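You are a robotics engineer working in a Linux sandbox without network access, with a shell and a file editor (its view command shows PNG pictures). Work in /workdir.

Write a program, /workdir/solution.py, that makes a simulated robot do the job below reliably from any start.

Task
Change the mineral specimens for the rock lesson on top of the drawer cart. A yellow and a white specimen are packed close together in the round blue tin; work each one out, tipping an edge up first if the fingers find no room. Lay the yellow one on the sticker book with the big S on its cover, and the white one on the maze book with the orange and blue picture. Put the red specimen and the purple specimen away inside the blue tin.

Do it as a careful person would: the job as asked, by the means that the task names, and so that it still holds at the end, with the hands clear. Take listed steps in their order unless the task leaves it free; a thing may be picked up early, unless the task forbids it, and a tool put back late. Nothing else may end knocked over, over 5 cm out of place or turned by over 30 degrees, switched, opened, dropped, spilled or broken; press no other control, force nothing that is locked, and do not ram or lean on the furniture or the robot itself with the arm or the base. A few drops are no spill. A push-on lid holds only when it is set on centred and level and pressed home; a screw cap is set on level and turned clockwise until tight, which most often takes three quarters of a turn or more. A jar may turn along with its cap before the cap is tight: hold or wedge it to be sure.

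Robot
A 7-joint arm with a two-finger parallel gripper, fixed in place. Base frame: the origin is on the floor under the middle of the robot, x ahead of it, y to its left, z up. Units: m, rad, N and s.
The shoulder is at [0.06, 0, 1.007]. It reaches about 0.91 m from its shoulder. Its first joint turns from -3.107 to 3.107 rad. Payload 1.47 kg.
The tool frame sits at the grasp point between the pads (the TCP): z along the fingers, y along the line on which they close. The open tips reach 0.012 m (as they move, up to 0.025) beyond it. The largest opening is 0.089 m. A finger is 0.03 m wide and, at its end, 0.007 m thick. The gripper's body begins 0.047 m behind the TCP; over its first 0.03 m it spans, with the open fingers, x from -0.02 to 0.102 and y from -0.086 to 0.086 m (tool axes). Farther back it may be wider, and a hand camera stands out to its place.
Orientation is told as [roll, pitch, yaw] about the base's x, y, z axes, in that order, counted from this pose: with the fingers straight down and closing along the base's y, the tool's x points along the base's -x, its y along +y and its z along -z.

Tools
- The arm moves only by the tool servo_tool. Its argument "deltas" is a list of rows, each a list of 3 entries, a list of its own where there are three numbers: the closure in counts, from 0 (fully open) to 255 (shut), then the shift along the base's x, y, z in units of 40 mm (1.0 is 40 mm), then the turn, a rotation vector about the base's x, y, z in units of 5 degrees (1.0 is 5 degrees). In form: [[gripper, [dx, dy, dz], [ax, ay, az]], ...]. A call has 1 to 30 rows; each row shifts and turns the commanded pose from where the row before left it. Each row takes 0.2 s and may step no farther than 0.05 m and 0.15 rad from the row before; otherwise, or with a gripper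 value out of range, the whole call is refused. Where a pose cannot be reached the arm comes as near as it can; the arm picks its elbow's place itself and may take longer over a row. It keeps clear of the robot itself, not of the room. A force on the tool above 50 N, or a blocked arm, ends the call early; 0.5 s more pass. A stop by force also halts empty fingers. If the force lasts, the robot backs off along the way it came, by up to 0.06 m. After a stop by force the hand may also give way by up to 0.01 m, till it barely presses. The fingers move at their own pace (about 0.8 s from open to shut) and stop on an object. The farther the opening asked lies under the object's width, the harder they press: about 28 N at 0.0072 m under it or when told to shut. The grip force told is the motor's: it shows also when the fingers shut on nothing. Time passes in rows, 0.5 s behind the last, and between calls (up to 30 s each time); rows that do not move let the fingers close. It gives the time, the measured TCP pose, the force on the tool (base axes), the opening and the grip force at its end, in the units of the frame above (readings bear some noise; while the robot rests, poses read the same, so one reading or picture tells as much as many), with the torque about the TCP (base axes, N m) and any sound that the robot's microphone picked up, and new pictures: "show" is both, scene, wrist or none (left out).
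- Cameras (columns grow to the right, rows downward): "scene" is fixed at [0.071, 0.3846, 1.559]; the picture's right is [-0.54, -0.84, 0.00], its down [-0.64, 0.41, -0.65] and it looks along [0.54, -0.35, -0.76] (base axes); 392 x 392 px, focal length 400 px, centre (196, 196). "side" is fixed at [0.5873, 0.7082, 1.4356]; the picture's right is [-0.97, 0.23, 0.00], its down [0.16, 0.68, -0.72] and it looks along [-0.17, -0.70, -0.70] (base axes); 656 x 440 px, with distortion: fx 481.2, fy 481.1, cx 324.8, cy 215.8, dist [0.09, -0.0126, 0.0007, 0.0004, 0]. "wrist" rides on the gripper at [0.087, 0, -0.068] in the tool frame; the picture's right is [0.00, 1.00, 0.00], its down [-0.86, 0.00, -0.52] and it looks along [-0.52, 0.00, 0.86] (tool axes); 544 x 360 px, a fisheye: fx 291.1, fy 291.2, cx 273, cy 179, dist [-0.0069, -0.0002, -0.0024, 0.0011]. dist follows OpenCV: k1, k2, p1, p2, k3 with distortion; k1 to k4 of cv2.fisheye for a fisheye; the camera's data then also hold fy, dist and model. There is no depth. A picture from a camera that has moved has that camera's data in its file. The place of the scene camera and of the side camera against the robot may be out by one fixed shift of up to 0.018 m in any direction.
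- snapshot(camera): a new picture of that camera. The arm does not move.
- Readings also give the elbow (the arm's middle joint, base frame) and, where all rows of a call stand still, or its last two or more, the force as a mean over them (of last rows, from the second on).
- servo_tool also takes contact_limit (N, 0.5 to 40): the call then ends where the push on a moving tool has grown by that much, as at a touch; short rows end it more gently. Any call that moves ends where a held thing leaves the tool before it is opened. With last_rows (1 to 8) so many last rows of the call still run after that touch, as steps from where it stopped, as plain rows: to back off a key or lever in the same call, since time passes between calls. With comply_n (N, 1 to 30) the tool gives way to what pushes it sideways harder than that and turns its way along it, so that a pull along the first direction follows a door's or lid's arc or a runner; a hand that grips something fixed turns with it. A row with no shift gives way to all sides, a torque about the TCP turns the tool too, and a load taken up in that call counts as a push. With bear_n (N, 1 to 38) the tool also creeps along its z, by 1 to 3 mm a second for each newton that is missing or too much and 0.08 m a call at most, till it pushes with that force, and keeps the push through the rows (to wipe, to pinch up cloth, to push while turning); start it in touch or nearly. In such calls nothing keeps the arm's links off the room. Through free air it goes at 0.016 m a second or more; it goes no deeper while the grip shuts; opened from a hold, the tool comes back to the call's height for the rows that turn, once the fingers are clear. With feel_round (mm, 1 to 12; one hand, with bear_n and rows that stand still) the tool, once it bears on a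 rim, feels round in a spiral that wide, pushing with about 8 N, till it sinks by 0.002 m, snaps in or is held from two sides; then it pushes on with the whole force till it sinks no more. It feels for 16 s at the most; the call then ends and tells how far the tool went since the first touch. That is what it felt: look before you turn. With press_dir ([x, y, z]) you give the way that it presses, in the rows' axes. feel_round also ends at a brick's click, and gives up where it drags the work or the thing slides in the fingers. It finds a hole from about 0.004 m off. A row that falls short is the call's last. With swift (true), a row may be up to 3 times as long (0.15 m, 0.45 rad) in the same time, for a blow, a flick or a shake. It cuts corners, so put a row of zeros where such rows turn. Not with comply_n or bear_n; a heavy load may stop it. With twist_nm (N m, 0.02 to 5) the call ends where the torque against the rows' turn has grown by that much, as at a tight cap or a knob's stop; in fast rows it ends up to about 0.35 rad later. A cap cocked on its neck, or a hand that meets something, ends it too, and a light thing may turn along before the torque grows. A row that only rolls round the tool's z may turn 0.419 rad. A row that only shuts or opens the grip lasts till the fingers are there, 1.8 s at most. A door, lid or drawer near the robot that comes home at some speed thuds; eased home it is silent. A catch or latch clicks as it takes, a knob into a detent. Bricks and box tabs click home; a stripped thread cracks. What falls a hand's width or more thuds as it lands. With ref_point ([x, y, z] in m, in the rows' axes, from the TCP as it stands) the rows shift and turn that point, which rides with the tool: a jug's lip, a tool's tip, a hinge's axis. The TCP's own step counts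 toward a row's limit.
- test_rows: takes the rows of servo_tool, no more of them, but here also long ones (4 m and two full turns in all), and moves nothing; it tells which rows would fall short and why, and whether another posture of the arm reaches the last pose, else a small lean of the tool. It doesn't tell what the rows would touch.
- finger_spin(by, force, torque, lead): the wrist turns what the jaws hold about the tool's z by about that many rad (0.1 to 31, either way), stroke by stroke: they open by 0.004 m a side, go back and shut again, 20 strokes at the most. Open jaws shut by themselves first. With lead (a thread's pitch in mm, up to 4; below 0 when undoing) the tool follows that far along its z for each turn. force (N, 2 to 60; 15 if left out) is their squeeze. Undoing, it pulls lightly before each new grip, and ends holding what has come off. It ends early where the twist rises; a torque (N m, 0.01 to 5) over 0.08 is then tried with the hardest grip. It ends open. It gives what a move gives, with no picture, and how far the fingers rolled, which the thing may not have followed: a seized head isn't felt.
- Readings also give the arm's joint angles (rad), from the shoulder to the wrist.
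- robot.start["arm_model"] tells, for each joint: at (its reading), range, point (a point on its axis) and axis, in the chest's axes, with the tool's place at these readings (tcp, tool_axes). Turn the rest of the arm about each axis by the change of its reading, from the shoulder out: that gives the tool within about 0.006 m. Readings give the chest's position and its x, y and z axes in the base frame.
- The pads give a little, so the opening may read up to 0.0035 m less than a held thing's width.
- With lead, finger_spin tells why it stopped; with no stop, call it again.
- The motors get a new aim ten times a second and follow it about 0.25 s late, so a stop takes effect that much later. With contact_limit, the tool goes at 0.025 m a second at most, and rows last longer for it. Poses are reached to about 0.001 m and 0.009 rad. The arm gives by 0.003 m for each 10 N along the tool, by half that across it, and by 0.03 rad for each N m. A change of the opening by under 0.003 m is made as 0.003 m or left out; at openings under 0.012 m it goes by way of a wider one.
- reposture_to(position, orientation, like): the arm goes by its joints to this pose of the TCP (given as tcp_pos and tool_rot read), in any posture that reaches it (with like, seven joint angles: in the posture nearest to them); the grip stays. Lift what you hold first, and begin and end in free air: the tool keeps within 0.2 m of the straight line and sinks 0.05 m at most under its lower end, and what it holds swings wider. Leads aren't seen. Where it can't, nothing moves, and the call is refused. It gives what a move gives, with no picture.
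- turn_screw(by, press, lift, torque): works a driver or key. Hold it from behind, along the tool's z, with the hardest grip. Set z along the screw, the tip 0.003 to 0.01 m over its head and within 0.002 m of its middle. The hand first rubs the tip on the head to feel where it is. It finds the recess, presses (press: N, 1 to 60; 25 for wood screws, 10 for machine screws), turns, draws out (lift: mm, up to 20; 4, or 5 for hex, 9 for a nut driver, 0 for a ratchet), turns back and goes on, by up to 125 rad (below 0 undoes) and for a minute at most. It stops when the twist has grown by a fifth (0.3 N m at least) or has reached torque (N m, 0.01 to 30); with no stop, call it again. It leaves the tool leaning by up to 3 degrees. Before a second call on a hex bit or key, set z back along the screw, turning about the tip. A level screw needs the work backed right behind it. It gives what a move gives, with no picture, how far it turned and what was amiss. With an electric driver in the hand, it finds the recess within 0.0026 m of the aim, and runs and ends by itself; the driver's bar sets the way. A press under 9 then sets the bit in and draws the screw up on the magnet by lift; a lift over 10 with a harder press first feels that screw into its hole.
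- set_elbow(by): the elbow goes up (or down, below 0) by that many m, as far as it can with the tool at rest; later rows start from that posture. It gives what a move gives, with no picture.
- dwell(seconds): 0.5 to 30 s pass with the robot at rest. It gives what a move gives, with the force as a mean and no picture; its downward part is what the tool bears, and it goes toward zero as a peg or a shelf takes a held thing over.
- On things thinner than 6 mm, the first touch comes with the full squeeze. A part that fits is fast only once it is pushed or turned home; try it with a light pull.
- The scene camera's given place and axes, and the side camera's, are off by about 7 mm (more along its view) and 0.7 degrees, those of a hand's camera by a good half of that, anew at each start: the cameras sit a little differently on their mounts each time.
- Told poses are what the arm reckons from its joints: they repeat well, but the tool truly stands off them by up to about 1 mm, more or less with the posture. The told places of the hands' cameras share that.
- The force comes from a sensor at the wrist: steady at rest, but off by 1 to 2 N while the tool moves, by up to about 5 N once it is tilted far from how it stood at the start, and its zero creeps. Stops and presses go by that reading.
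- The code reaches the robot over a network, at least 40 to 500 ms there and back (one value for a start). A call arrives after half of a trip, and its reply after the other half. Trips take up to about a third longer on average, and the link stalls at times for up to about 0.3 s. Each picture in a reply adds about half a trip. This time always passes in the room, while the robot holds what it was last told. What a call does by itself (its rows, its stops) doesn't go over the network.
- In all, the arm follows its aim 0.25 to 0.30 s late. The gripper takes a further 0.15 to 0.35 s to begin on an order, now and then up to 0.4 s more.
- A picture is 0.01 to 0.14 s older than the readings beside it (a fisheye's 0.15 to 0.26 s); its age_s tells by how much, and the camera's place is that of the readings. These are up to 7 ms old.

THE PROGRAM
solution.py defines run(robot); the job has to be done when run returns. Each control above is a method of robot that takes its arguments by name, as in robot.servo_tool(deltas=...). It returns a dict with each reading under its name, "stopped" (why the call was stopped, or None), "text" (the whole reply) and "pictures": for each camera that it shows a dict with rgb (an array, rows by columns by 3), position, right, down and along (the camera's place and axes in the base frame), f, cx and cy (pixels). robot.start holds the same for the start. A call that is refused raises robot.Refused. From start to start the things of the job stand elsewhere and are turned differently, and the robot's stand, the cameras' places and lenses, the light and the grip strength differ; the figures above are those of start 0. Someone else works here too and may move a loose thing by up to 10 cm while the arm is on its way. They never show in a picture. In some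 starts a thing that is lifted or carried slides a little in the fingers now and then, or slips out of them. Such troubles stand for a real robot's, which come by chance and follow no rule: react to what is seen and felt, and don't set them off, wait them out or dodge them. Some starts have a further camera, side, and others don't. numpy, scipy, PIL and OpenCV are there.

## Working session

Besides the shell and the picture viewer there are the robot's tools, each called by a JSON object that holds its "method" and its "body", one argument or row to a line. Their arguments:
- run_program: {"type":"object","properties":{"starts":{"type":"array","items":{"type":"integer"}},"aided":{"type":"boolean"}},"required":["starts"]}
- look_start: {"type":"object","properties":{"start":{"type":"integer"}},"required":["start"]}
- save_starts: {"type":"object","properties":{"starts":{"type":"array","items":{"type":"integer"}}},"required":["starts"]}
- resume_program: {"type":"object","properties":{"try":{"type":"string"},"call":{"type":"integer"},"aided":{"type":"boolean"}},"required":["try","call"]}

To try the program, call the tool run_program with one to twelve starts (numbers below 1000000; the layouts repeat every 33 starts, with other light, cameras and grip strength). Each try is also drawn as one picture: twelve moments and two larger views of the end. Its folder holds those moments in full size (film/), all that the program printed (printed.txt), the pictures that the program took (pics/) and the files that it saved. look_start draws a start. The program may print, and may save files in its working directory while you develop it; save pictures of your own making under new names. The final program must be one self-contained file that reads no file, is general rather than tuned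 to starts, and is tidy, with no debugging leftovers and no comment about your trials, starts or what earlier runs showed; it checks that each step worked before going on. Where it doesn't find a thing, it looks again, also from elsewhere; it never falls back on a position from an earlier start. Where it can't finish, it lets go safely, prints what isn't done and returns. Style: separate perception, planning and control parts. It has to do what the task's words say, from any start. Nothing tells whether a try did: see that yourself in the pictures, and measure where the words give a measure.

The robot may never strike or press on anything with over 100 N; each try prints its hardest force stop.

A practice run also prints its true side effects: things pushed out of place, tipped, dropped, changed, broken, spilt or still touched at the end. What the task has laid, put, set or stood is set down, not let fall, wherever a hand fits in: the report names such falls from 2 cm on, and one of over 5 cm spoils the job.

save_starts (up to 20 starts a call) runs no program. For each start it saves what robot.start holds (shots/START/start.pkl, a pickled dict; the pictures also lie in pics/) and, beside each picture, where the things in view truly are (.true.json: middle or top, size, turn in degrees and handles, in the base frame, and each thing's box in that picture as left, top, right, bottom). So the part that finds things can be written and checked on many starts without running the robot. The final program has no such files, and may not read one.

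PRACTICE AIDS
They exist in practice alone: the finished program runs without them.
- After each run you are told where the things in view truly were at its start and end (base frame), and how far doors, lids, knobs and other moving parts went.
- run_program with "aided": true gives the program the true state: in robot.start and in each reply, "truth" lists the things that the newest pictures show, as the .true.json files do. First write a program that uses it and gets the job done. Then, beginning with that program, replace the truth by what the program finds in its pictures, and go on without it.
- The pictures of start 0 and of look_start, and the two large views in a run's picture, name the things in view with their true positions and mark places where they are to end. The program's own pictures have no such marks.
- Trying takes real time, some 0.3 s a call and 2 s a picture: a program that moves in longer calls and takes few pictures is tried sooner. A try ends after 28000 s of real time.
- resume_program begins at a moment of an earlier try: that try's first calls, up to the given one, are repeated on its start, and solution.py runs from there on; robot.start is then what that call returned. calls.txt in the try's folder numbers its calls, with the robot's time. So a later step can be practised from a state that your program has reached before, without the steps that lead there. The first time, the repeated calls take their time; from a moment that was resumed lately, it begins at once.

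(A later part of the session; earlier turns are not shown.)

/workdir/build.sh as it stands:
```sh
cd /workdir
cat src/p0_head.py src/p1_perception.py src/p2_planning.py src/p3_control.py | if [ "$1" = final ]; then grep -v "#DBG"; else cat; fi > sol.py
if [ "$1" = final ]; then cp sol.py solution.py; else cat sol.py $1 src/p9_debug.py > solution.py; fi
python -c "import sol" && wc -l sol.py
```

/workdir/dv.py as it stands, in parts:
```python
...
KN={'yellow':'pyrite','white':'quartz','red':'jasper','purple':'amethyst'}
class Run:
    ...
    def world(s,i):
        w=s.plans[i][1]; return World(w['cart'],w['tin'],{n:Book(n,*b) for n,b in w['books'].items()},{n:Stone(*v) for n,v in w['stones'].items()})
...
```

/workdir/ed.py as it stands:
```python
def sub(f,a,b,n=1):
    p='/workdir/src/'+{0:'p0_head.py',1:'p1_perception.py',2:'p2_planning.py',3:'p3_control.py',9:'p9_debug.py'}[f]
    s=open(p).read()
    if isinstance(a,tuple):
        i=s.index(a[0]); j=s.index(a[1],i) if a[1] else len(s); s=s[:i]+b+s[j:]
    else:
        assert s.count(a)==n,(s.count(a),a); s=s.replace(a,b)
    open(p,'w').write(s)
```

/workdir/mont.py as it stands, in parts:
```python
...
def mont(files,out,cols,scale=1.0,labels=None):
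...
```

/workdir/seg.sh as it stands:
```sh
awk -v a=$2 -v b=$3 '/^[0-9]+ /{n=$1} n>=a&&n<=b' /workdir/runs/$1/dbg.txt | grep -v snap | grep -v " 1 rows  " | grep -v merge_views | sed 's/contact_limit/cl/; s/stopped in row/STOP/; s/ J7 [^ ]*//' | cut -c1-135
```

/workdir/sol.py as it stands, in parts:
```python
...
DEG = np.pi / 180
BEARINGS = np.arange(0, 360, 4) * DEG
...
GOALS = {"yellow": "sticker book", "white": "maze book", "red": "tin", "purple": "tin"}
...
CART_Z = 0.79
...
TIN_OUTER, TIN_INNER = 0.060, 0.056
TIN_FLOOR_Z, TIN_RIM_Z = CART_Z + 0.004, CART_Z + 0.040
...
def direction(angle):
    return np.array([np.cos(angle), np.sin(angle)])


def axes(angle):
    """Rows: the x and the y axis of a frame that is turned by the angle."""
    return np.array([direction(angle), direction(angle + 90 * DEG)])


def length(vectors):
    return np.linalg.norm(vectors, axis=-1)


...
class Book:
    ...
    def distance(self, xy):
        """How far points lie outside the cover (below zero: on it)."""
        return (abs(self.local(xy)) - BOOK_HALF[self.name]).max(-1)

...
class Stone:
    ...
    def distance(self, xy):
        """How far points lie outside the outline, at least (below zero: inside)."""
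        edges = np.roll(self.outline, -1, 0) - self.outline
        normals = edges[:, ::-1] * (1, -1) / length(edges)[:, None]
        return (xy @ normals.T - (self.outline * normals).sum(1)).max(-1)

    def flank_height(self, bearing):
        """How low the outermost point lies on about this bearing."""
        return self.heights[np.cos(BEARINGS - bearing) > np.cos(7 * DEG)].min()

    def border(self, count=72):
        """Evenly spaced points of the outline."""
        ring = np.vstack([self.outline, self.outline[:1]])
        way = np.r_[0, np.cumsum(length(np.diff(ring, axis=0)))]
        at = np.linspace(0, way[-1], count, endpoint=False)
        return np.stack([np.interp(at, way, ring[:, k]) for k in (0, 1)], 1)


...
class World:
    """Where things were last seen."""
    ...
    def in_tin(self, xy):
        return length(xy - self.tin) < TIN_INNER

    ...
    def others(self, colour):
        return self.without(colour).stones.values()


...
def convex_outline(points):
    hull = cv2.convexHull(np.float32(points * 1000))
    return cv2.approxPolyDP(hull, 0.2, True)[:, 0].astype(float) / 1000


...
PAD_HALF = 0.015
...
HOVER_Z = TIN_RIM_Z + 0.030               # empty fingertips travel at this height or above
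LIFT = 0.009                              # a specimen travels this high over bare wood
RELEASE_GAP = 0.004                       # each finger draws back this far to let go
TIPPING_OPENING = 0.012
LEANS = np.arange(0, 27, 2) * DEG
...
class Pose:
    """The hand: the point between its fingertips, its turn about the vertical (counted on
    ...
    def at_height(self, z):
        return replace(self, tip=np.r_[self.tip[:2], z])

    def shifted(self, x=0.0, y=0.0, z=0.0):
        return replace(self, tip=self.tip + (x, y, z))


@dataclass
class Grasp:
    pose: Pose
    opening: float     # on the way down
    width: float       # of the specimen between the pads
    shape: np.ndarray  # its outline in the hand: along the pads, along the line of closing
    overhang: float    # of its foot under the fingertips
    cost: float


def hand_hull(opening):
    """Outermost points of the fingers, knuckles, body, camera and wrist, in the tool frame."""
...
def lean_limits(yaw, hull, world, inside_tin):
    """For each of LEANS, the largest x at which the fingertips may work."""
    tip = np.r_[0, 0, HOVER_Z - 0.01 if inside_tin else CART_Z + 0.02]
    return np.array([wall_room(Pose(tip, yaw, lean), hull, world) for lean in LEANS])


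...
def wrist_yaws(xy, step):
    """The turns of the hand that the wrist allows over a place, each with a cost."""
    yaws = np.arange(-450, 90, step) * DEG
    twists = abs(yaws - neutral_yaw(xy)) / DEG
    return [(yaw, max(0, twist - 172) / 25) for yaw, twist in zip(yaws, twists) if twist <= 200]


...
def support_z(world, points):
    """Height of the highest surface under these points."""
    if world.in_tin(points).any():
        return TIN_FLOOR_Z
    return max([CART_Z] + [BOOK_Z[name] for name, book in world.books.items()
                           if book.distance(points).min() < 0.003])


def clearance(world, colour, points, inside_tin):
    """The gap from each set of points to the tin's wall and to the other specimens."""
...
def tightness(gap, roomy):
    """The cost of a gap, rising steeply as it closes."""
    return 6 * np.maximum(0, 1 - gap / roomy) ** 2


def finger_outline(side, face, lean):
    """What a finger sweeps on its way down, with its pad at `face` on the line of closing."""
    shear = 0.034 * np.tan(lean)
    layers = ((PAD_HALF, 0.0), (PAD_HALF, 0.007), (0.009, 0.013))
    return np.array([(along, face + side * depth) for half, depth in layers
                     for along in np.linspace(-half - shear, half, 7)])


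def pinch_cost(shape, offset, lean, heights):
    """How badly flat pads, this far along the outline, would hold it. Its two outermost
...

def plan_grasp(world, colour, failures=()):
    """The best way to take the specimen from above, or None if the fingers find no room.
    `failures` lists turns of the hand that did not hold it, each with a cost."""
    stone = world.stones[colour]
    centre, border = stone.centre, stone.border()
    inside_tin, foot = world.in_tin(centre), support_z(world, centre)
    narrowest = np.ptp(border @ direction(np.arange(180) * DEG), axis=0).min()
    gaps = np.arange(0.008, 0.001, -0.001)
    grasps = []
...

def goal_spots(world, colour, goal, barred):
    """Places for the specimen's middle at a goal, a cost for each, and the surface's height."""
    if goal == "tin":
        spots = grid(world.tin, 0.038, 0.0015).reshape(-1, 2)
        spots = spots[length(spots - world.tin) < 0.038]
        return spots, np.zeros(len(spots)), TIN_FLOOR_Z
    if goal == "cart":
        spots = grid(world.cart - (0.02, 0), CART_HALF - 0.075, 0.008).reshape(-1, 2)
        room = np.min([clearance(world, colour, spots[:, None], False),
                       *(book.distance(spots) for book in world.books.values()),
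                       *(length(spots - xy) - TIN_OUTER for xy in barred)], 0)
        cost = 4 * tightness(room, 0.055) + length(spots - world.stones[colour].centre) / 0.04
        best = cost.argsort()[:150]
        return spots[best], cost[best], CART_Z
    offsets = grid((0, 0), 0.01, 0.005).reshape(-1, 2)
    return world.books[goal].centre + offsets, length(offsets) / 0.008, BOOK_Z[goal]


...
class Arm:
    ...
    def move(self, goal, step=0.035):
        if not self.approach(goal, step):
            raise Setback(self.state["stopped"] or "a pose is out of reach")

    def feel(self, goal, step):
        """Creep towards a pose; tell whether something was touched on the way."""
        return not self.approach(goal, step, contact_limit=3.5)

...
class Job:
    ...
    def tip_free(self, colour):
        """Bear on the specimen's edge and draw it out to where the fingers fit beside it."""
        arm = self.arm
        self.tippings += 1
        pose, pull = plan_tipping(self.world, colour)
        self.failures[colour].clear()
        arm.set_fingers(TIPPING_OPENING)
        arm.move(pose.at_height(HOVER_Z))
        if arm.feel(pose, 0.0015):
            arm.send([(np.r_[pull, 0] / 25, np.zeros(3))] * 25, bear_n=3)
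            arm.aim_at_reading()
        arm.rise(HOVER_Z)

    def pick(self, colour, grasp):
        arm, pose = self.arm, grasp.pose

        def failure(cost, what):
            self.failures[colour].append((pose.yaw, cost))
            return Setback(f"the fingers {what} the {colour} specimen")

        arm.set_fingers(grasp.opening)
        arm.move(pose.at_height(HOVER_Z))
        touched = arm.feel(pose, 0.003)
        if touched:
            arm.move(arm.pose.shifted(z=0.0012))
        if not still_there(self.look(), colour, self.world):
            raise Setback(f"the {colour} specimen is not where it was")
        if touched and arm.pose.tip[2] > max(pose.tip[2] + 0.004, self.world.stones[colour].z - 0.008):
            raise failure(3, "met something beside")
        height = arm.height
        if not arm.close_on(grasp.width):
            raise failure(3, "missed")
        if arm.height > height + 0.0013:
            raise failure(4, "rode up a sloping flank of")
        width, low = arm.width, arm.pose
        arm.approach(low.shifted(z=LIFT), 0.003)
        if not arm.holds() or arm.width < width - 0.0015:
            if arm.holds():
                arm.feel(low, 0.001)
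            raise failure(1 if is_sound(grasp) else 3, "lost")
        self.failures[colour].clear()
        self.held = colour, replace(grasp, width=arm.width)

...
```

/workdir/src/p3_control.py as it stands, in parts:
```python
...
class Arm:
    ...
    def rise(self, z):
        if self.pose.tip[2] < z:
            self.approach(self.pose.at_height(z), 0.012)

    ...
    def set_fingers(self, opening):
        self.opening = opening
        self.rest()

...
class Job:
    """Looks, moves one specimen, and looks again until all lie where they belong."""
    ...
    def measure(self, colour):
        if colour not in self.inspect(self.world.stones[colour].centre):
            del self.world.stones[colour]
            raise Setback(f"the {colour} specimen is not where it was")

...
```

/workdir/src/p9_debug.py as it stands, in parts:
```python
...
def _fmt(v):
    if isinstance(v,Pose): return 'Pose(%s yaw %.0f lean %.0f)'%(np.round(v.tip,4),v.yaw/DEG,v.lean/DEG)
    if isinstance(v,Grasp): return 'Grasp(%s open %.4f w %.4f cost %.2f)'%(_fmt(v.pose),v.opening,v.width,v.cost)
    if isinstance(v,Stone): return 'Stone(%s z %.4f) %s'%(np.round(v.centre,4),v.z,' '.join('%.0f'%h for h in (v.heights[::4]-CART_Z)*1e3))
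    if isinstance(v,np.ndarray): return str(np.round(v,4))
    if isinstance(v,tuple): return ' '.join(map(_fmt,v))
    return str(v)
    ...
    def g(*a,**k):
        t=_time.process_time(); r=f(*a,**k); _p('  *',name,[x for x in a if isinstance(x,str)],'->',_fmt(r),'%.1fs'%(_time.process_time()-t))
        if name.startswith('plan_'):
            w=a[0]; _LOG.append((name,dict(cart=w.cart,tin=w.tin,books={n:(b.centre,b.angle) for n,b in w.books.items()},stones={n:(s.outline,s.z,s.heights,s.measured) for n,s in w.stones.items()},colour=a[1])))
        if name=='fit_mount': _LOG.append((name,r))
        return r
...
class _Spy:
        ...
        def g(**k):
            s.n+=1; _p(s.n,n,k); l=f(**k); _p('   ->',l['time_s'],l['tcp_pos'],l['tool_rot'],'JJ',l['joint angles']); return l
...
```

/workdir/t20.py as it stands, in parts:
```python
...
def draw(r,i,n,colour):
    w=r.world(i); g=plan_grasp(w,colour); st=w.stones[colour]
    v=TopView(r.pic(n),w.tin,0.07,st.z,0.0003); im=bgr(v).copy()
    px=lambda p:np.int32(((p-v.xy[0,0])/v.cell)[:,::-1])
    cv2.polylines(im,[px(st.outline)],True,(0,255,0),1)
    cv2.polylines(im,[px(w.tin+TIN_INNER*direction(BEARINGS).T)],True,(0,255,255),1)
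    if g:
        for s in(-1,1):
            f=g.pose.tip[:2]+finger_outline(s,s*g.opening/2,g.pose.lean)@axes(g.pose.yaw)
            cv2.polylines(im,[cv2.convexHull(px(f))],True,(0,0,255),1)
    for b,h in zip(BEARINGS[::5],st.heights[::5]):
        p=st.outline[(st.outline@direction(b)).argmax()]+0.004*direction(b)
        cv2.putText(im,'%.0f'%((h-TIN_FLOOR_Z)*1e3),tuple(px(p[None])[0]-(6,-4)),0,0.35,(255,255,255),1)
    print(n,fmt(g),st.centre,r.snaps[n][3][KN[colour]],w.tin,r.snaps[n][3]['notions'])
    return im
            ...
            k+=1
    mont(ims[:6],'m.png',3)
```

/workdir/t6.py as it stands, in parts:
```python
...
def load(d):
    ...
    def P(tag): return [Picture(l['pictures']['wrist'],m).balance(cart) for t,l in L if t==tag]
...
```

View /workdir/m.png

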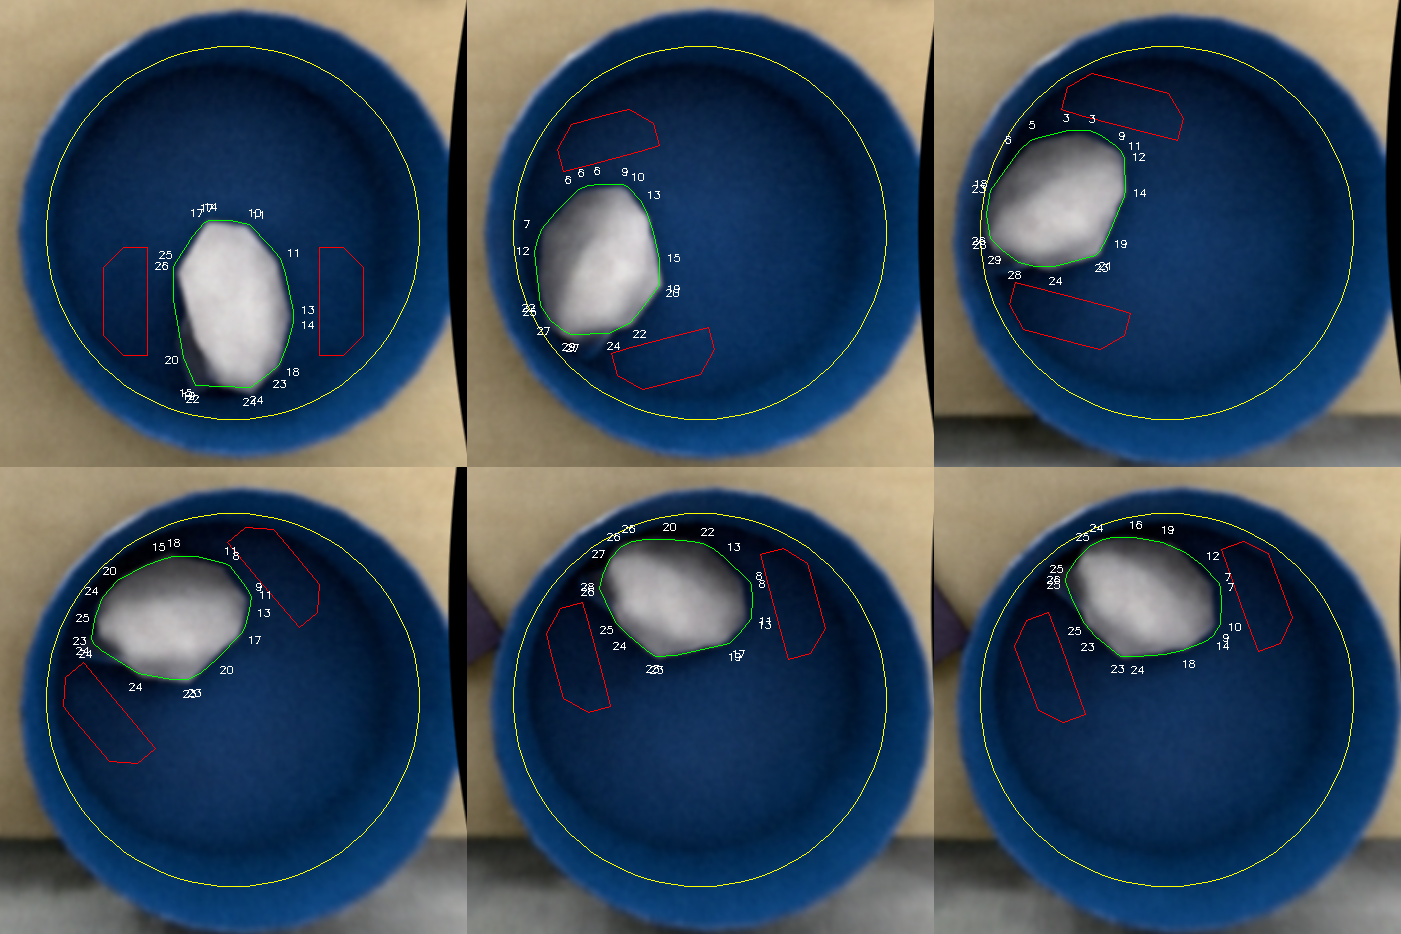

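```bash
cd /workdir && rm -rf src_023 && cp -r src src_023 && cp sol.py sol_old.py && python - <<'E'
from ed import sub
sub(2,'''class Grasp:
    pose: Pose
    opening: float     # on the way down
''','''class Grasp:
    entry: Pose        # where the fingers go down
    pose: Pose         # where they close
    opening: float     # on the way down
''')
sub(2,'''RELEASE_GAP = 0.004 ''','''PASSING_GAP = 0.002                       # the least gap at which a finger passes a specimen
RELEASE_GAP = 0.004 ''')
sub(2,('def plan_grasp(','def goal_spots('),'''def grasp_at(world, colour, yaw):
    """The best grasp with this turn of the hand, or None. The fingers go down where they have
    room, and may then slide in along the specimen, right up to the tin's wall, before they close."""
    stone, frame = world.stones[colour], axes(yaw)
    centre = stone.centre
    inside_tin = world.in_tin(centre)
    shape = (stone.border() - centre) @ frame.T
    flanks = {-1: shape[:, 1].min(), 1: shape[:, 1].max()}
    width, middle = flanks[1] - flanks[-1], (flanks[1] + flanks[-1]) / 2
    heights = np.array([stone.flank_height(yaw + side * 90 * DEG) for side in flanks])
    gaps = np.linspace(PASSING_GAP, 0.008, 7)
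    limits = lean_limits(yaw, hand_hull(width + 2 * gaps[-1]), world, inside_tin)
    entries, holds = [], []
    for offset in np.arange(-12, 13) * 0.002:
        leans = LEANS[limits > (centre + offset * frame[0])[0]]
        if not len(leans):
            continue
        lean = leans[0]
        fingers = np.array([finger_outline(side, flank, lean) + np.outer(gaps, (0, side))[:, None]
                            for side, flank in flanks.items()])
        fingers = centre + (fingers + (offset, 0)) @ frame
        free = clearance(world, colour, fingers, inside_tin)
        if free[:, 0].min() < 0:
            continue
        floor = support_z(world, fingers)
        z = floor + (0.002 if floor > CART_Z else 0.001) + PAD_HALF * np.sin(lean)
        holds.append((pinch_cost(shape, offset, lean, heights - z) + lean / (12 * DEG),
                      Pose(np.r_[centre + (offset, middle) @ frame, z], yaw, lean)))
        costs = np.where(free > 0.001, tightness(free, 0.007) + tightness(gaps, 0.008), np.inf)
        left, right = gaps[costs.argmin(1)]
        tip = np.r_[centre + (offset, middle + (right - left) / 2) @ frame, z]
        entries.append((costs.min(1).sum(), Pose(tip, yaw, lean), width + left + right))
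    if not holds:
        return None
    tips = np.array([pose.tip for _, pose in holds])
    costs = (np.add.outer([entry[0] for entry in entries], [hold[0] for hold in holds])
             + (length(tips[:, None] - tips) / 0.012) ** 2)
    i, j = np.unravel_index(costs.argmin(), costs.shape)
    (_, entry, opening), (_, pose) = entries[i], holds[j]
    grasp = Grasp(entry, pose, opening, width, (stone.border() - pose.tip[:2]) @ frame.T,
                  pose.tip[2] - support_z(world, centre), costs[i, j])
    return grasp if np.isfinite(grasp.cost) else None


def plan_grasp(world, colour, failures=()):
    """The best way to take the specimen from above, or None if the fingers find no room.
    `failures` lists turns of the hand that did not hold it, each with a cost."""
    stone = world.stones[colour]
    narrowest = np.ptp(stone.outline @ direction(BEARINGS), axis=0).min()
    grasps = []
    for yaw, strain in wrist_yaws(stone.centre, 5):
        if grasp := grasp_at(world, colour, yaw):
            distrust = sum(cost * max(0, 1 - 4 * np.sin(yaw - failed) ** 2) for failed, cost in failures)
            grasp.cost += strain + abs(yaw) / 5 + (grasp.width - narrowest) / 0.005 + distrust
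            grasps.append(grasp)
    return min(grasps, key=lambda grasp: grasp.cost, default=None)


''')
sub(3,'''        arm.move(pose.at_height(HOVER_Z))
        touched = arm.feel(pose, 0.003)
''','''        arm.move(entry.at_height(HOVER_Z))
        touched = arm.feel(entry, 0.003)
''')
sub(3,'''        arm, pose = self.arm, grasp.pose

        def failure(cost, what):
            self.failures[colour].append((pose.yaw, cost))''','''        arm, entry = self.arm, grasp.entry

        def failure(cost, what):
            self.failures[colour].append((entry.yaw, cost))''')
sub(3,'''max(pose.tip[2] + 0.004, self.world.stones[colour].z - 0.008):
            raise failure(3, "met something beside")
''','''max(entry.tip[2] + 0.004, self.world.stones[colour].z - 0.008):
            raise failure(3, "met something beside")
        if length(grasp.pose.tip - entry.tip) > 0.0015:
            arm.opening = grasp.width + 2 * PASSING_GAP
            arm.feel(grasp.pose.shifted(z=arm.pose.tip[2] - entry.tip[2]), 0.002)
''')
sub(9,"'Grasp(%s open %.4f w %.4f cost %.2f)'%(_fmt(v.pose),v.opening,v.width,v.cost)","'Grasp(%s in %.0f open %.4f w %.4f cost %.2f)'%(_fmt(v.pose),1e3*length(v.pose.tip-v.entry.tip),v.opening,v.width,v.cost)")
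E
sh build.sh
python - <<'E'
import re
s=open('/workdir/t20.py').read()
s=s.replace('''            f=g.pose.tip[:2]+finger_outline(s,s*g.opening/2,g.pose.lean)@axes(g.pose.yaw)
            cv2.polylines(im,[cv2.convexHull(px(f))],True,(0,0,255),1)''','''          for P,o,c in((g.entry,g.opening,(0,0,255)),(g.pose,g.width+.004,(255,0,255))):
            f=P.tip[:2]+finger_outline(s,s*o/2,P.lean)@axes(P.yaw)
            cv2.polylines(im,[cv2.convexHull(px(f))],True,c,1)''').replace("g=plan_grasp(w,colour);","t=time.time(); g=plan_grasp(w,colour); t=time.time()-t;").replace("st.centre,r.snaps[n][3][KN[colour]],w.tin,r.snaps[n][3]['notions']","round(t,2)").replace("mont(ims[:6],'m.png',3)","mont(ims[:6],'m.png',3,0.8)")
open('/workdir/t20.py','w').write(s)
E
python t20.py 023_start46 yellow; python t20.py 023_start51 white
```

```text
1235 sol.py
28 Grasp(Pose([0.5245 0.1183 0.796 ] yaw -10 lean 0) open 0.0473 w 0.0313 cost 0.15) 0.36
50 Grasp(Pose([0.5324 0.102  0.796 ] yaw 20 lean 0) open 0.0591 w 0.0461 cost 10.54) 0.35
83 Grasp(Pose([0.5277 0.1036 0.796 ] yaw -325 lean 0) open 0.0622 w 0.0482 cost 8.83) 0.27
101 Grasp(Pose([0.5406 0.114  0.796 ] yaw -40 lean 0) open 0.0440 w 0.0320 cost 3.82) 0.3
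64 Grasp(Pose([0.6223 0.1754 0.797 ] yaw 5 lean 4) open 0.0514 w 0.0354 cost 0.55) 0.21
86 Grasp(Pose([0.6063 0.1522 0.796 ] yaw -75 lean 0) open 0.0593 w 0.0443 cost 3.73) 0.24
110 Grasp(Pose([0.6214 0.1382 0.7981] yaw -290 lean 8) open 0.0583 w 0.0443 cost 8.91) 0.18
138 Grasp(Pose([0.6216 0.1313 0.797 ] yaw -320 lean 4) open 0.0603 w 0.0463 cost 8.30) 0.19
165 Grasp(Pose([0.6183 0.1176 0.7965] yaw 10 lean 2) open 0.0599 w 0.0449 cost 5.29) 0.22
182 Grasp(Pose([0.6167 0.1181 0.7965] yaw 10 lean 2) open 0.0602 w 0.0452 cost 6.27) 0.22
```

View /workdir/m.png

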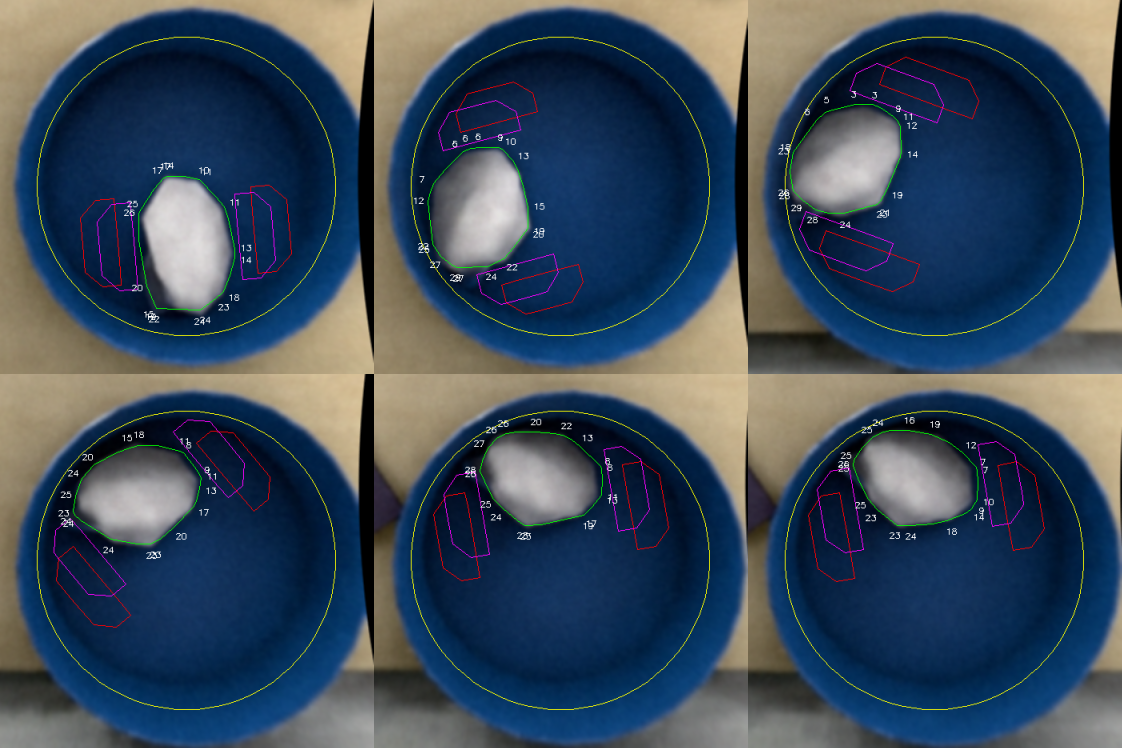

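```bash
cd /workdir && python - <<'E'
from ed import sub
sub(2,'''def plan_tipping(''','''def plan_tin_return(world, home):
    """Poses of spread fingers in the empty tin, where it stands and where it belongs."""
    limits = lean_limits(0.0, hand_hull(TIN_SPREAD), world, inside_tin=True)
    lean = min(LEANS[limits > max(world.tin[0], home[0])], default=LEANS[-1])
    return [Pose(np.r_[xy, TIN_FLOOR_Z + 0.012], 0.0, lean) for xy in (world.tin, home)]


def plan_tipping(''')
sub(2,'''TIPPING_OPENING = 0.012
''','''TIPPING_OPENING = 0.012
TIN_SPREAD = 0.074                        # at this opening the fingers nearly fill the tin
''')
sub(3,'''    def pick(self, colour, grasp):''','''    def return_tin(self):
        """Draw the empty tin back to where it stood before the work shifted it."""
        arm = self.arm
        start, goal = plan_tin_return(self.world, self.tin_home)
        arm.set_fingers(TIN_SPREAD)
        arm.move(start.at_height(HOVER_Z))
        if arm.feel(start, 0.003) or arm.feel(goal, 0.003):
            self.tin_home = arm.pose.tip[:2]  # something is in the way, so here it stays
        arm.set_fingers(TIN_SPREAD / 2)
        arm.rise(HOVER_Z)

    def pick(self, colour, grasp):''')
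sub(3,'''        world.tin, world.books = tin, books
''','''        if world.tin is None or length(tin - world.tin) > 0.045:  # no slip of the fingers goes that far
            self.tin_home = tin
        world.tin, world.books = tin, books
''')
sub(3,'''        self.tippings = 0
        self.failures''','''        self.tippings = 0
        self.tin_home = None
        self.failures''')
sub(3,'''        world, goal = self.world, GOALS[colour]
        self.measure(colour)
''','''        world, goal = self.world, GOALS[colour]
        if length(world.tin - self.tin_home) > 0.025 and not world.tinned():
            self.return_tin()
            return False
        self.measure(colour)
''')
sub(0,'''    def without(self, colour):''','''    def tinned(self):
        return [stone for stone in self.stones.values() if self.in_tin(stone.centre)]

    def without(self, colour):''')
sub(2,'''goal == "tin" and not any(world.in_tin(stone.centre) for stone in world.others(colour))''','''goal == "tin" and not world.without(colour).tinned()''')
sub(3,'''[stone.centre for stone in world.others(colour) if world.in_tin(stone.centre)]''','''[stone.centre for stone in world.without(colour).tinned()]''')
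E
cat > hook5.py <<'E'

_cal=Job.calibrate
def _c(self):
    _cal(self); self.tin_home=np.array([0.6,0.174])
Job.calibrate=_c
E
sh build.sh hook5.py; sed -n 200,212p runs/023_start51/calls.txt | cut -c1-100; sh seg.sh 023_start51 200 204
```

```text
1263 sol.py
200 331.0 s servo_tool
201 332.6 s servo_tool
202 334.4 s servo_tool
203 337.3 s servo_tool
204 338.2 s servo_tool
205 338.3 s snapshot
206 342.5 s servo_tool
207 343.4 s servo_tool
208 343.5 s snapshot
209 344.7 s servo_tool
210 345.5 s servo_tool
211 345.7 s snapshot
212 347.2 s servo_tool
200 t 331.0 14 rows {'cl': 3.5} [0.6037, -0.0205, 0.8225] [  0  -4 -10] g 159 0.0376 17.7 [0.1, 0.1, 0.4] STOP 9: the force on the tool
      truth quartz [0.592, -0.021, 0.81] 27.0 64
201 t 332.6 2 rows  [0.6038, -0.0205, 0.8225] [  0  -4 -10] g 124 0.0456 0.1 [0.0, 0.1, 0.3]                                           
202 t 334.4 6 rows  [0.6034, -0.0207, 0.8832] [  0  -4 -10] g 124 0.0456 0.0 [0.2, 0.0, 0.0]                                           
203 t 337.3 11 rows  [0.4445, 0.1142, 1.1793] [0 0 0] g 0 0.0888 0.0 [0.2, 0.0, 0.0]                                                   
```

{"method": "resume_program", "body": {
  "try": "023_start51",
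  "call": 203,
  "aided": true
}}

```text
start 51: the program ran to its end; ended at 588 s after 172 calls; force stops 0; side effects: notions tin was pushed out of place; picture: runs/024_start51/film.png
truly, at the start (base frame, m): pyrite specimen middle [0.573, 0.174, 0.805], turned 180.0 degrees; sticker book middle [0.424, 0.244, 0.793], turned 57.0 degrees; quartz specimen middle [0.624, 0.175, 0.808], turned 180.0 degrees; puzzle book middle [0.593, -0.021, 0.792], turned -56.0 degrees; jasper specimen middle [0.601, 0.289, 0.801], turned 98.0 degrees; notions tin middle [0.6, 0.174, 0.81], turned 180.0 degrees; amethyst specimen middle [0.458, 0.006, 0.803], turned 166.0 degrees; pocket paint case middle [0.453, -0.325, 0.814], turned -90.0 degrees; copier copy key middle [0.443, -0.518, 0.901], slid to -0.0 (shut 0.0, open 0.003); pencil box middle [0.598, -0.34, 0.829], turned -90.0 degrees; copier power key middle [0.538, -0.518, 0.901], slid to -0.0 (shut 0.0, open 0.003)
truly, at the end (base frame, m): pyrite specimen middle [0.422, 0.247, 0.807], turned 180.0 degrees; sticker book middle [0.424, 0.244, 0.793], turned 57.0 degrees; quartz specimen middle [0.592, -0.021, 0.81], turned 27.0 degrees; puzzle book middle [0.593, -0.021, 0.792], turned -56.0 degrees; jasper specimen middle [0.639, 0.17, 0.805], turned 178.0 degrees; notions tin middle [0.611, 0.174, 0.81], turned 128.0 degrees; amethyst specimen middle [0.587, 0.172, 0.807], turned -175.0 degrees
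truly, parts that move: copier copy key slides from 0 (shut) to 3 (open) mm: -0 at the start, -0 to -0 on the way, -0 at the end; copier power key slides from 0 (shut) to 3 (open) mm: -0 at the start, -0 to -0 on the way, -0 at the end; cart crayon drawer slides from 0 (shut) to 230 (open) mm: 0 at the start, 0 to 0 on the way, 0 at the end; cart pencil drawer slides from 0 (shut) to 230 (open) mm: 0 at the start, 0 to 0 on the way, 0 at the end; cart marker drawer slides from 0 (shut) to 230 (open) mm: 0 at the start, 0 to 0 on the way, 0 at the end; cart letter drawer slides from 0 (shut) to 230 (open) mm: 0 at the start, 0 to 0 on the way, 0 at the end
Setback: the purple specimen slipped out of the fingers.
All four specimens are in their places.
```

```bash
cd /workdir && python - <<'E'
from ed import sub
sub(2,('def plan_tin_return(','def plan_tipping('),'')
sub(2,'''TIN_SPREAD = 0.074                        # at this opening the fingers nearly fill the tin
''','')
sub(3,('    def return_tin(','    def pick('),'')
sub(3,('        if world.tin is None or length(tin','        world.tin, world.books = tin'),'')
sub(3,'''        self.tin_home = None
''','')
sub(3,('        if length(world.tin - self.tin_home)','        self.measure(colour)'),'')
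E
sh build.sh
cat > t21.py <<'E'
from dv import *
S={}
for d in sorted(glob.glob('runs/0*/log.pkl')):
    if int(d[5:8])<14: continue
    try: r=Run(d.split('/')[1])
    except Exception as e: continue
    k=0
    for e in r.L:
        if e[0]=='snap': T=e[3]
        if e[0].startswith('plan_'):
            c=e[1]['colour']
            if e[0]=='plan_grasp' and KN[c] in T:
                v=e[1]['stones'][c]
                if len(v)==4 and v[2] is not None and len(v[2])==90:
                    w=r.world(k); st=w.stones[c]; f=support_z(w,st.centre)
                    S.setdefault((c,int(round(T[KN[c]][2]/6)*6)),[]).append((st.outline-st.centre,st.heights-f))
            k+=1
out={}
for k,v in sorted(S.items()):
    o,h=v[0]; wd=np.ptp(o@direction(BEARINGS),axis=0)
    print(k,len(v),'w %.0f..%.0f'%(wd.min()*1e3,wd.max()*1e3),'h %.0f..%.0f'%(h.min()*1e3,h.max()*1e3)); out[k]=v[0]
pickle.dump(out,open('shapes.pkl','wb'))
E
python t21.py; nproc; python -c "import numba" 
```

```text
1238 sol.py
('purple', 0) 35 w 38..49 h 1..22
('purple', 108) 1 w 23..47 h 9..29
('red', 0) 37 w 40..48 h 1..16
('red', 6) 1 w 38..49 h 4..21
('red', 168) 1 w 39..49 h 0..24
('white', 0) 30 w 35..51 h 11..26
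('white', 66) 6 w 35..49 h 5..21
('white', 150) 1 w 35..49 h 6..28
('yellow', 0) 34 w 32..49 h 3..20
2Traceback (most recent call last):
  File "<string>", line 1, in <module>
    import numba
ModuleNotFoundError: No module named 'numba'
```

```bash
cd /workdir && which gcc cc g++ clang; cat > sim2.py <<'E'
import numpy as np,pickle
from sol import *
SH=pickle.load(open('shapes.pkl','rb'))
def rot(p,a):
    c,s=np.cos(a)[:,None],np.sin(a)[:,None]
    return np.stack([c*p[...,0]-s*p[...,1],s*p[...,0]+c*p[...,1]],-1)
cr=lambda a,b:a[...,0]*b[...,1]-a[...,1]*b[...,0]
perp=lambda a:np.stack([-a[...,1],a[...,0]],-1)
def simulate(B,x,path,mu_p,mu_f,mu_t,T=0.5,dt=4e-4,ms=0.06,mt=0.05):
    """B: N,V,2 body outline; x: N,2; path(s)-> list of fingers (centre of face N,2 ; yaw N ; side) face normal = -side*y axis"""
    N=len(x); x=x.copy(); th=np.zeros(N); v=np.zeros((N,2)); w=np.zeros(N)
    X=np.zeros((N,2)); TH=np.zeros(N); V=np.zeros((N,2)); W=np.zeros(N)
    Is=ms*0.014**2; It=mt*0.05**2; k=8000; cd=12; ar=np.arange(N)
    E=np.roll(B,-1,1)-B; NB=-perp(E)/length(E)[...,None]; DB=(B*NB).sum(-1)
    def con(pen,n,vr,mu):
        vn=(vr*n).sum(-1); fn=np.where(pen>0,np.maximum(0,k*pen-cd*vn),0); t=perp(n); vt=(vr*t).sum(-1)
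        return fn[:,None]*n-np.clip(vt*25,-mu*fn,mu*fn)[:,None]*t
    n=int(T/dt); prev=path(0); fmax=np.zeros(N)
    for i in range(n):
        cur=path(min(1,(i+1)/n*1.1)); P=x[:,None]+rot(B,th)
        F=np.zeros((N,2)); M=np.zeros(N); FT=np.zeros((N,2)); MT=np.zeros(N)
        for (c,a,side),(c0,a0,_) in zip(cur,prev):
            u=np.stack([np.cos(a),np.sin(a)],-1); nn=-side[:,None]*perp(u); vf=(c-c0)/dt; wf=(a-a0)/dt
            al=((P-c[:,None])*u[:,None]).sum(-1); dp=-((P-c[:,None])*nn[:,None]).sum(-1)
            dp=np.where((abs(al)<0.015-np.maximum(dp,0))&(dp<0.004),dp,-1); j=dp.argmax(1)
            cs=[(dp[ar,j],nn,P[ar,j])]
            for e,d in((1,0),(-1,0),(1,.007),(-1,.007)):
                p=c+0.015*e*u-d*nn; pl=rot((p-x)[:,None],-th); ds=(pl*NB).sum(-1)-DB; j=ds.argmax(1)
                cs.append((-ds[ar,j],-rot(NB[ar,j][:,None],th)[:,0],p))
            for pen,m,p in cs:
                f=con(pen,m,v+w[:,None]*perp(p-x)-vf-wf[:,None]*perp(p-c),mu_p); F+=f; M+=cr(p-x,f); fmax=np.maximum(fmax,length(f))
        r=length(P-X[:,None]); j=r.argmax(1); p=P[ar,j]; m=-(p-X)/r[ar,j][:,None]
        f=con(r[ar,j]-TIN_INNER,m,v+w[:,None]*perp(p-x)-V-W[:,None]*perp(p-X),mu_f); F+=f; M+=cr(p-x,f); FT-=f; MT-=cr(p-X,f)
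        vr=v-V-W[:,None]*perp(x-X); wr=w-W; c=0.008; s=np.maximum(np.sqrt((vr**2).sum(1)+(c*wr)**2),0.004)
        f=-(mu_f*ms*9.8/s)[:,None]*vr; mm=-mu_f*ms*9.8*c*c*wr/s; F+=f; M+=mm; FT-=f; MT-=mm+cr(x-X,f)
        q=(x-X)*ms/(ms+mt); c=0.04; vr=V+W[:,None]*perp(q); s=np.maximum(np.sqrt((vr**2).sum(1)+(c*W)**2),0.004)
        f=-(mu_t*(ms+mt)*9.8/s)[:,None]*vr; FT+=f; MT+=cr(q,f)-mu_t*(ms+mt)*9.8*c*c*W/s
        v+=F/ms*dt; w+=M/Is*dt; V+=FT/mt*dt; W+=MT/It*dt; x+=v*dt; th+=w*dt; X+=V*dt; TH+=W*dt; prev=cur
    return x,th,X,TH,fmax
def cases(keys,gaps,step=20):
    out=[]
    for key in keys:
        o,h=SH[key]; b=Stone(o,0).border(24)
        for a in np.arange(0,360,step):
            B=b@axes(a*DEG)
            for g in gaps:
                x=0.02
                while length(B+(x,0)).max()<TIN_INNER-g-0.0002: x+=0.0002
                out.append((key,a,g,B,np.array([x,0]),np.roll(h,int(a/4))))
    return out
def world_of(B,x,h):
    w=World(np.array([0.8,0]),np.array([0.55,0.]),{}); w.stones['white']=Stone(convex_outline(B+x+w.tin),TIN_FLOOR_Z+h.mean(),TIN_FLOOR_Z+h,True); return w
E
cat > t22.py <<'E'
from sim2 import *
C=cases([('white',0),('white',66),('yellow',0)],(0,0.004))
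c0=np.array([(g.cost if (g:=plan_grasp(world_of(*c[3:]),'white')) else 99) for c in C])
print('cost before',np.percentile(c0,[10,25,50,75,90,100]).round(1))
C=[c for c,k in zip(C,c0) if k>2.5]; print(len(C))
B=np.array([c[3] for c in C]); x=np.array([c[4] for c in C]); N=len(C)
def plough(c,alpha):
    st=Stone(convex_outline(c[3]+c[4]),0); best=None
    for s in(-1,1):
        # finger at bearing 0, moving towards +s*y
        yaw=s*(90*DEG-alpha); f=finger_outline(-s,0,0)@axes(yaw); lead=0.015*direction(yaw)
        r=0.056
        while length(f-lead+(r,0)).max()>TIN_INNER-0.001: r-=0.0002
        for b in np.arange(-90,0,0.5)*DEG*s:
            if st.distance((f-lead+(r,0))@axes(b)).min()<0.001: break
        cen=(np.array([r,0])-lead)@axes(b); corner=np.array([r,0])@axes(b)
        d=st.centre-corner; score=-d[0]/length(d)
        if best is None or score>best[0]: best=(score,cen,yaw+b,-s,corner)
    return best
for alpha in(25,35,45,55):
    Pl=[plough(c,alpha*DEG) for c in C]; sc,cen,yaw,side,corner=map(np.array,zip(*Pl))
    print('alpha',alpha,'inwardness',np.percentile(sc,[0,25,50,75]).round(2))
    for name,tgt,turn in(('to (0,0)',(0,0),0),('to (0,10)',(0,.01),0),('to (0,25)',(0,.025),0),('to (0,45)',(0,.045),0),('turn (0,10)',(0,.01),35),('turn (0,25)',(0,.025),35)):
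        d=np.stack([np.full(N,tgt[0]),-side*tgt[1]],1)-corner; d*=0.025/length(d)[:,None]; res=[]
        def path(s):
            a=yaw-side*turn*DEG*s
            return [(corner+d*s-0.015*direction(a).T,a,side)]
        for mu in(0.4,0.9):
            xs,th,X,TH,_=simulate(B,x,path,np.full(N,mu),np.full(N,0.5),np.full(N,0.5))
            gain=x[:,0]-length(xs-X)
            res.append('gain %s tin %s rot %s'%tuple(np.percentile(q,p).round().astype(int) for q,p in((gain*1e3,[5,25,50]),(length(X)*1e3,[50,95]),(abs(TH)/DEG,[50,95]))))
        print('  ',name,' | '.join(res),flush=True)
E
time python t22.py
```

```text
cost before [ 0.9  1.6  4.4  6.1  7.4 11.5]
70
alpha 25 inwardness [-0.04  0.17  0.32  0.55]
   to (0,0) gain [0 1 3] tin [1 1] rot [0 0] | gain [0 2 3] tin [1 1] rot [0 0]
   to (0,10) gain [0 2 3] tin [1 2] rot [0 1] | gain [0 2 3] tin [1 2] rot [0 1]
   to (0,25) gain [0 2 3] tin [1 5] rot [1 2] | gain [1 2 3] tin [1 5] rot [1 2]
   to (0,45) gain [-1  1  3] tin [2 7] rot [1 4] | gain [0 2 3] tin [3 7] rot [2 4]
   turn (0,10) gain [0 2 3] tin [1 2] rot [0 1] | gain [1 2 4] tin [1 2] rot [0 1]
   turn (0,25) gain [0 2 3] tin [1 5] rot [1 3] | gain [1 2 3] tin [1 5] rot [1 2]
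alpha 35 inwardness [0.03 0.27 0.41 0.67]
   to (0,0) gain [0 2 4] tin [1 1] rot [0 0] | gain [1 2 4] tin [1 1] rot [0 0]
   to (0,10) gain [0 3 4] tin [1 2] rot [0 1] | gain [1 3 4] tin [1 2] rot [0 1]
   to (0,25) gain [0 2 4] tin [1 5] rot [0 2] | gain [1 2 4] tin [1 5] rot [1 2]
   to (0,45) gain [0 2 3] tin [1 7] rot [1 4] | gain [0 2 3] tin [2 7] rot [1 4]
   turn (0,10) gain [0 3 4] tin [1 2] rot [0 1] | gain [2 3 4] tin [1 2] rot [0 1]
   turn (0,25) gain [1 3 4] tin [1 5] rot [1 2] | gain [1 3 4] tin [1 5] rot [1 3]
alpha 45 inwardness [0.14 0.38 0.51 0.69]
   to (0,0) gain [1 3 4] tin [1 1] rot [0 0] | gain [2 3 4] tin [1 1] rot [0 0]
   to (0,10) gain [0 3 4] tin [1 2] rot [0 1] | gain [1 3 4] tin [1 2] rot [0 1]
   to (0,25) gain [0 2 4] tin [1 4] rot [0 2] | gain [0 2 4] tin [1 4] rot [1 2]
   to (0,45) gain [0 2 3] tin [1 6] rot [1 3] | gain [-1  2  3] tin [2 6] rot [1 3]
   turn (0,10) gain [1 3 4] tin [1 2] rot [0 1] | gain [2 3 5] tin [1 2] rot [0 1]
   turn (0,25) gain [1 3 4] tin [1 4] rot [0 2] | gain [1 3 4] tin [1 4] rot [0 2]
alpha 55 inwardness [0.23 0.43 0.55 0.7 ]
   to (0,0) gain [1 2 4] tin [1 1] rot [0 0] | gain [2 3 4] tin [1 1] rot [0 0]
   to (0,10) gain [0 2 4] tin [1 2] rot [0 1] | gain [1 3 4] tin [1 2] rot [0 1]
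   to (0,25) gain [-1  2  3] tin [1 4] rot [1 2] | gain [-1  2  3] tin [1 4] rot [1 2]
   to (0,45) gain [-1  1  2] tin [2 6] rot [1 3] | gain [-1  1  3] tin [2 6] rot [1 3]
   turn (0,10) gain [1 3 4] tin [1 2] rot [0 1] | gain [2 3 5] tin [1 2] rot [0 1]
   turn (0,25) gain [1 3 4] tin [1 4] rot [0 2] | gain [1 3 4] tin [1 4] rot [0 2]which: no gcc in (/usr/local/sbin:/usr/local/bin:/usr/sbin:/usr/bin:/sbin:/bin)
which: no cc in (/usr/local/sbin:/usr/local/bin:/usr/sbin:/usr/bin:/sbin:/bin)
which: no g++ in (/usr/local/sbin:/usr/local/bin:/usr/sbin:/usr/bin:/sbin:/bin)
which: no clang in (/usr/local/sbin:/usr/local/bin:/usr/sbin:/usr/bin:/sbin:/bin)

real	1m19.359s
user	1m19.007s
sys	0m0.047s
```

```bash
cd /workdir && cat > t23.py <<'E'
from sim2 import *
import sys
src=open('t22.py').read(); exec(src[src.index('def plough'):src.index('for alpha')])
cost=lambda c:(g.cost if (g:=plan_grasp(world_of(*c[3:]),'white')) else 99)
C0=[c for c in cases([('white',0),('white',66),('yellow',0)],(0,0.004)) if cost(c)>2.5]
for spec in sys.argv[1:]:
    alpha,kind,p1,p2=spec.split(','); alpha,p1,p2=float(alpha),float(p1),float(p2); C=C0; o=[len(C)]
    for it in range(3):
        B=np.array([c[3] for c in C]); x=np.array([c[4] for c in C]); N=len(C)
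        sc,cen,yaw,side,corner=map(np.array,zip(*[plough(c,alpha*DEG) for c in C]))
        if kind=='line':
            d=np.stack([np.zeros(N),-side*0.005],1)-corner; d*=p1/1e3/length(d)[:,None]
            def path(s):
                a=yaw-side*p2*DEG*s
                return [(corner+d*s-0.015*direction(a).T,a,side)]
        else:
            pv=np.array([p1/1e3,0])
            def path(s):
                a=-side*p2*DEG*s
                return [(pv+rot((cen-pv)[:,None],a)[:,0],yaw+a,side)]
        xs,th,X,TH,_=simulate(B,x,path,np.full(N,.6),np.full(N,0.5),np.full(N,0.5))
        rel=xs-X; b=np.arctan2(rel[:,1],rel[:,0]); B2=rot(B,th-b)
        C=[(*c[:3],B2[i],np.array([length(rel[i]),0]),np.roll(c[5],int(round((th[i]-b[i])/DEG/4)))) for i,c in enumerate(C)]
        k=np.array([cost(c) for c in C]); o.append('tin %.0f/%.0f spin %.0f med %.1f left %d;'%(length(X).max()*1e3,abs(TH).max()/DEG,np.median(abs(th-b))/DEG,np.median(k),(k>2.5).sum()))
        C=[c for c,q in zip(C,k) if q>2.5]
        if not C: break
    print(spec,*o,flush=True)
E
(python t23.py 45,line,25,0 35,line,30,0 45,line,35,0 55,line,35,0 > a.txt &  python t23.py 45,line,35,45 45,arc,15,90 45,arc,25,90 45,arc,30,90 > b.txt; wait); cat a.txt b.txt
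```

```text
45,line,25,0 70 tin 1/1 spin 63 med 1.6 left 23; tin 1/0 spin 66 med 2.3 left 9; tin 1/0 spin 57 med 0.8 left 2;
35,line,30,0 70 tin 1/1 spin 69 med 1.9 left 28; tin 1/0 spin 79 med 1.6 left 11; tin 1/0 spin 87 med 1.4 left 5;
45,line,35,0 70 tin 2/1 spin 78 med 2.2 left 30; tin 1/0 spin 107 med 3.3 left 18; tin 1/0 spin 118 med 2.5 left 9;
55,line,35,0 70 tin 2/1 spin 79 med 2.1 left 29; tin 1/0 spin 97 med 3.7 left 21; tin 1/0 spin 109 med 3.7 left 16;
45,line,35,45 70 tin 2/1 spin 78 med 2.1 left 27; tin 1/0 spin 104 med 1.5 left 10; tin 1/0 spin 98 med 2.0 left 5;
45,arc,15,90 70 tin 2/3 spin 50 med 4.5 left 60; tin 1/3 spin 40 med 3.9 left 44; tin 1/1 spin 2 med 4.1 left 43;
45,arc,25,90 70 tin 4/7 spin 58 med 4.8 left 60; tin 4/6 spin 16 med 4.9 left 55; tin 0/0 spin 0 med 5.0 left 54;
45,arc,30,90 70 tin 6/9 spin 28 med 5.5 left 65; tin 5/8 spin 0 med 5.6 left 64; tin 0/0 spin 0 med 5.8 left 64;
```

```bash
cd /workdir && (python t23.py 45,line,13,0 45,line,17,0 45,line,21,0 > a.txt &  python t23.py 55,line,17,0 35,line,17,0 65,line,17,0 > b.txt; wait); cat a.txt b.txt
```

```text
45,line,13,0 70 tin 1/1 spin 30 med 2.6 left 36; tin 1/1 spin 31 med 1.6 left 11; tin 1/0 spin 31 med 1.1 left 3;
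45,line,17,0 70 tin 1/1 spin 42 med 1.6 left 28; tin 1/0 spin 43 med 1.0 left 4; tin 1/0 spin 11 med 5.8 left 2;
45,line,21,0 70 tin 1/1 spin 53 med 1.6 left 19; tin 1/0 spin 54 med 1.4 left 3; tin 1/0 spin 6 med 10.9 left 2;
55,line,17,0 70 tin 1/1 spin 40 med 2.1 left 31; tin 1/1 spin 43 med 1.5 left 8; tin 1/0 spin 40 med 2.2 left 4;
35,line,17,0 70 tin 1/1 spin 42 med 1.6 left 28; tin 1/1 spin 41 med 1.3 left 8; tin 1/0 spin 31 med 1.1 left 2;
65,line,17,0 70 tin 1/1 spin 37 med 5.2 left 50; tin 1/1 spin 38 med 3.9 left 34; tin 1/0 spin 38 med 4.9 left 28;
```

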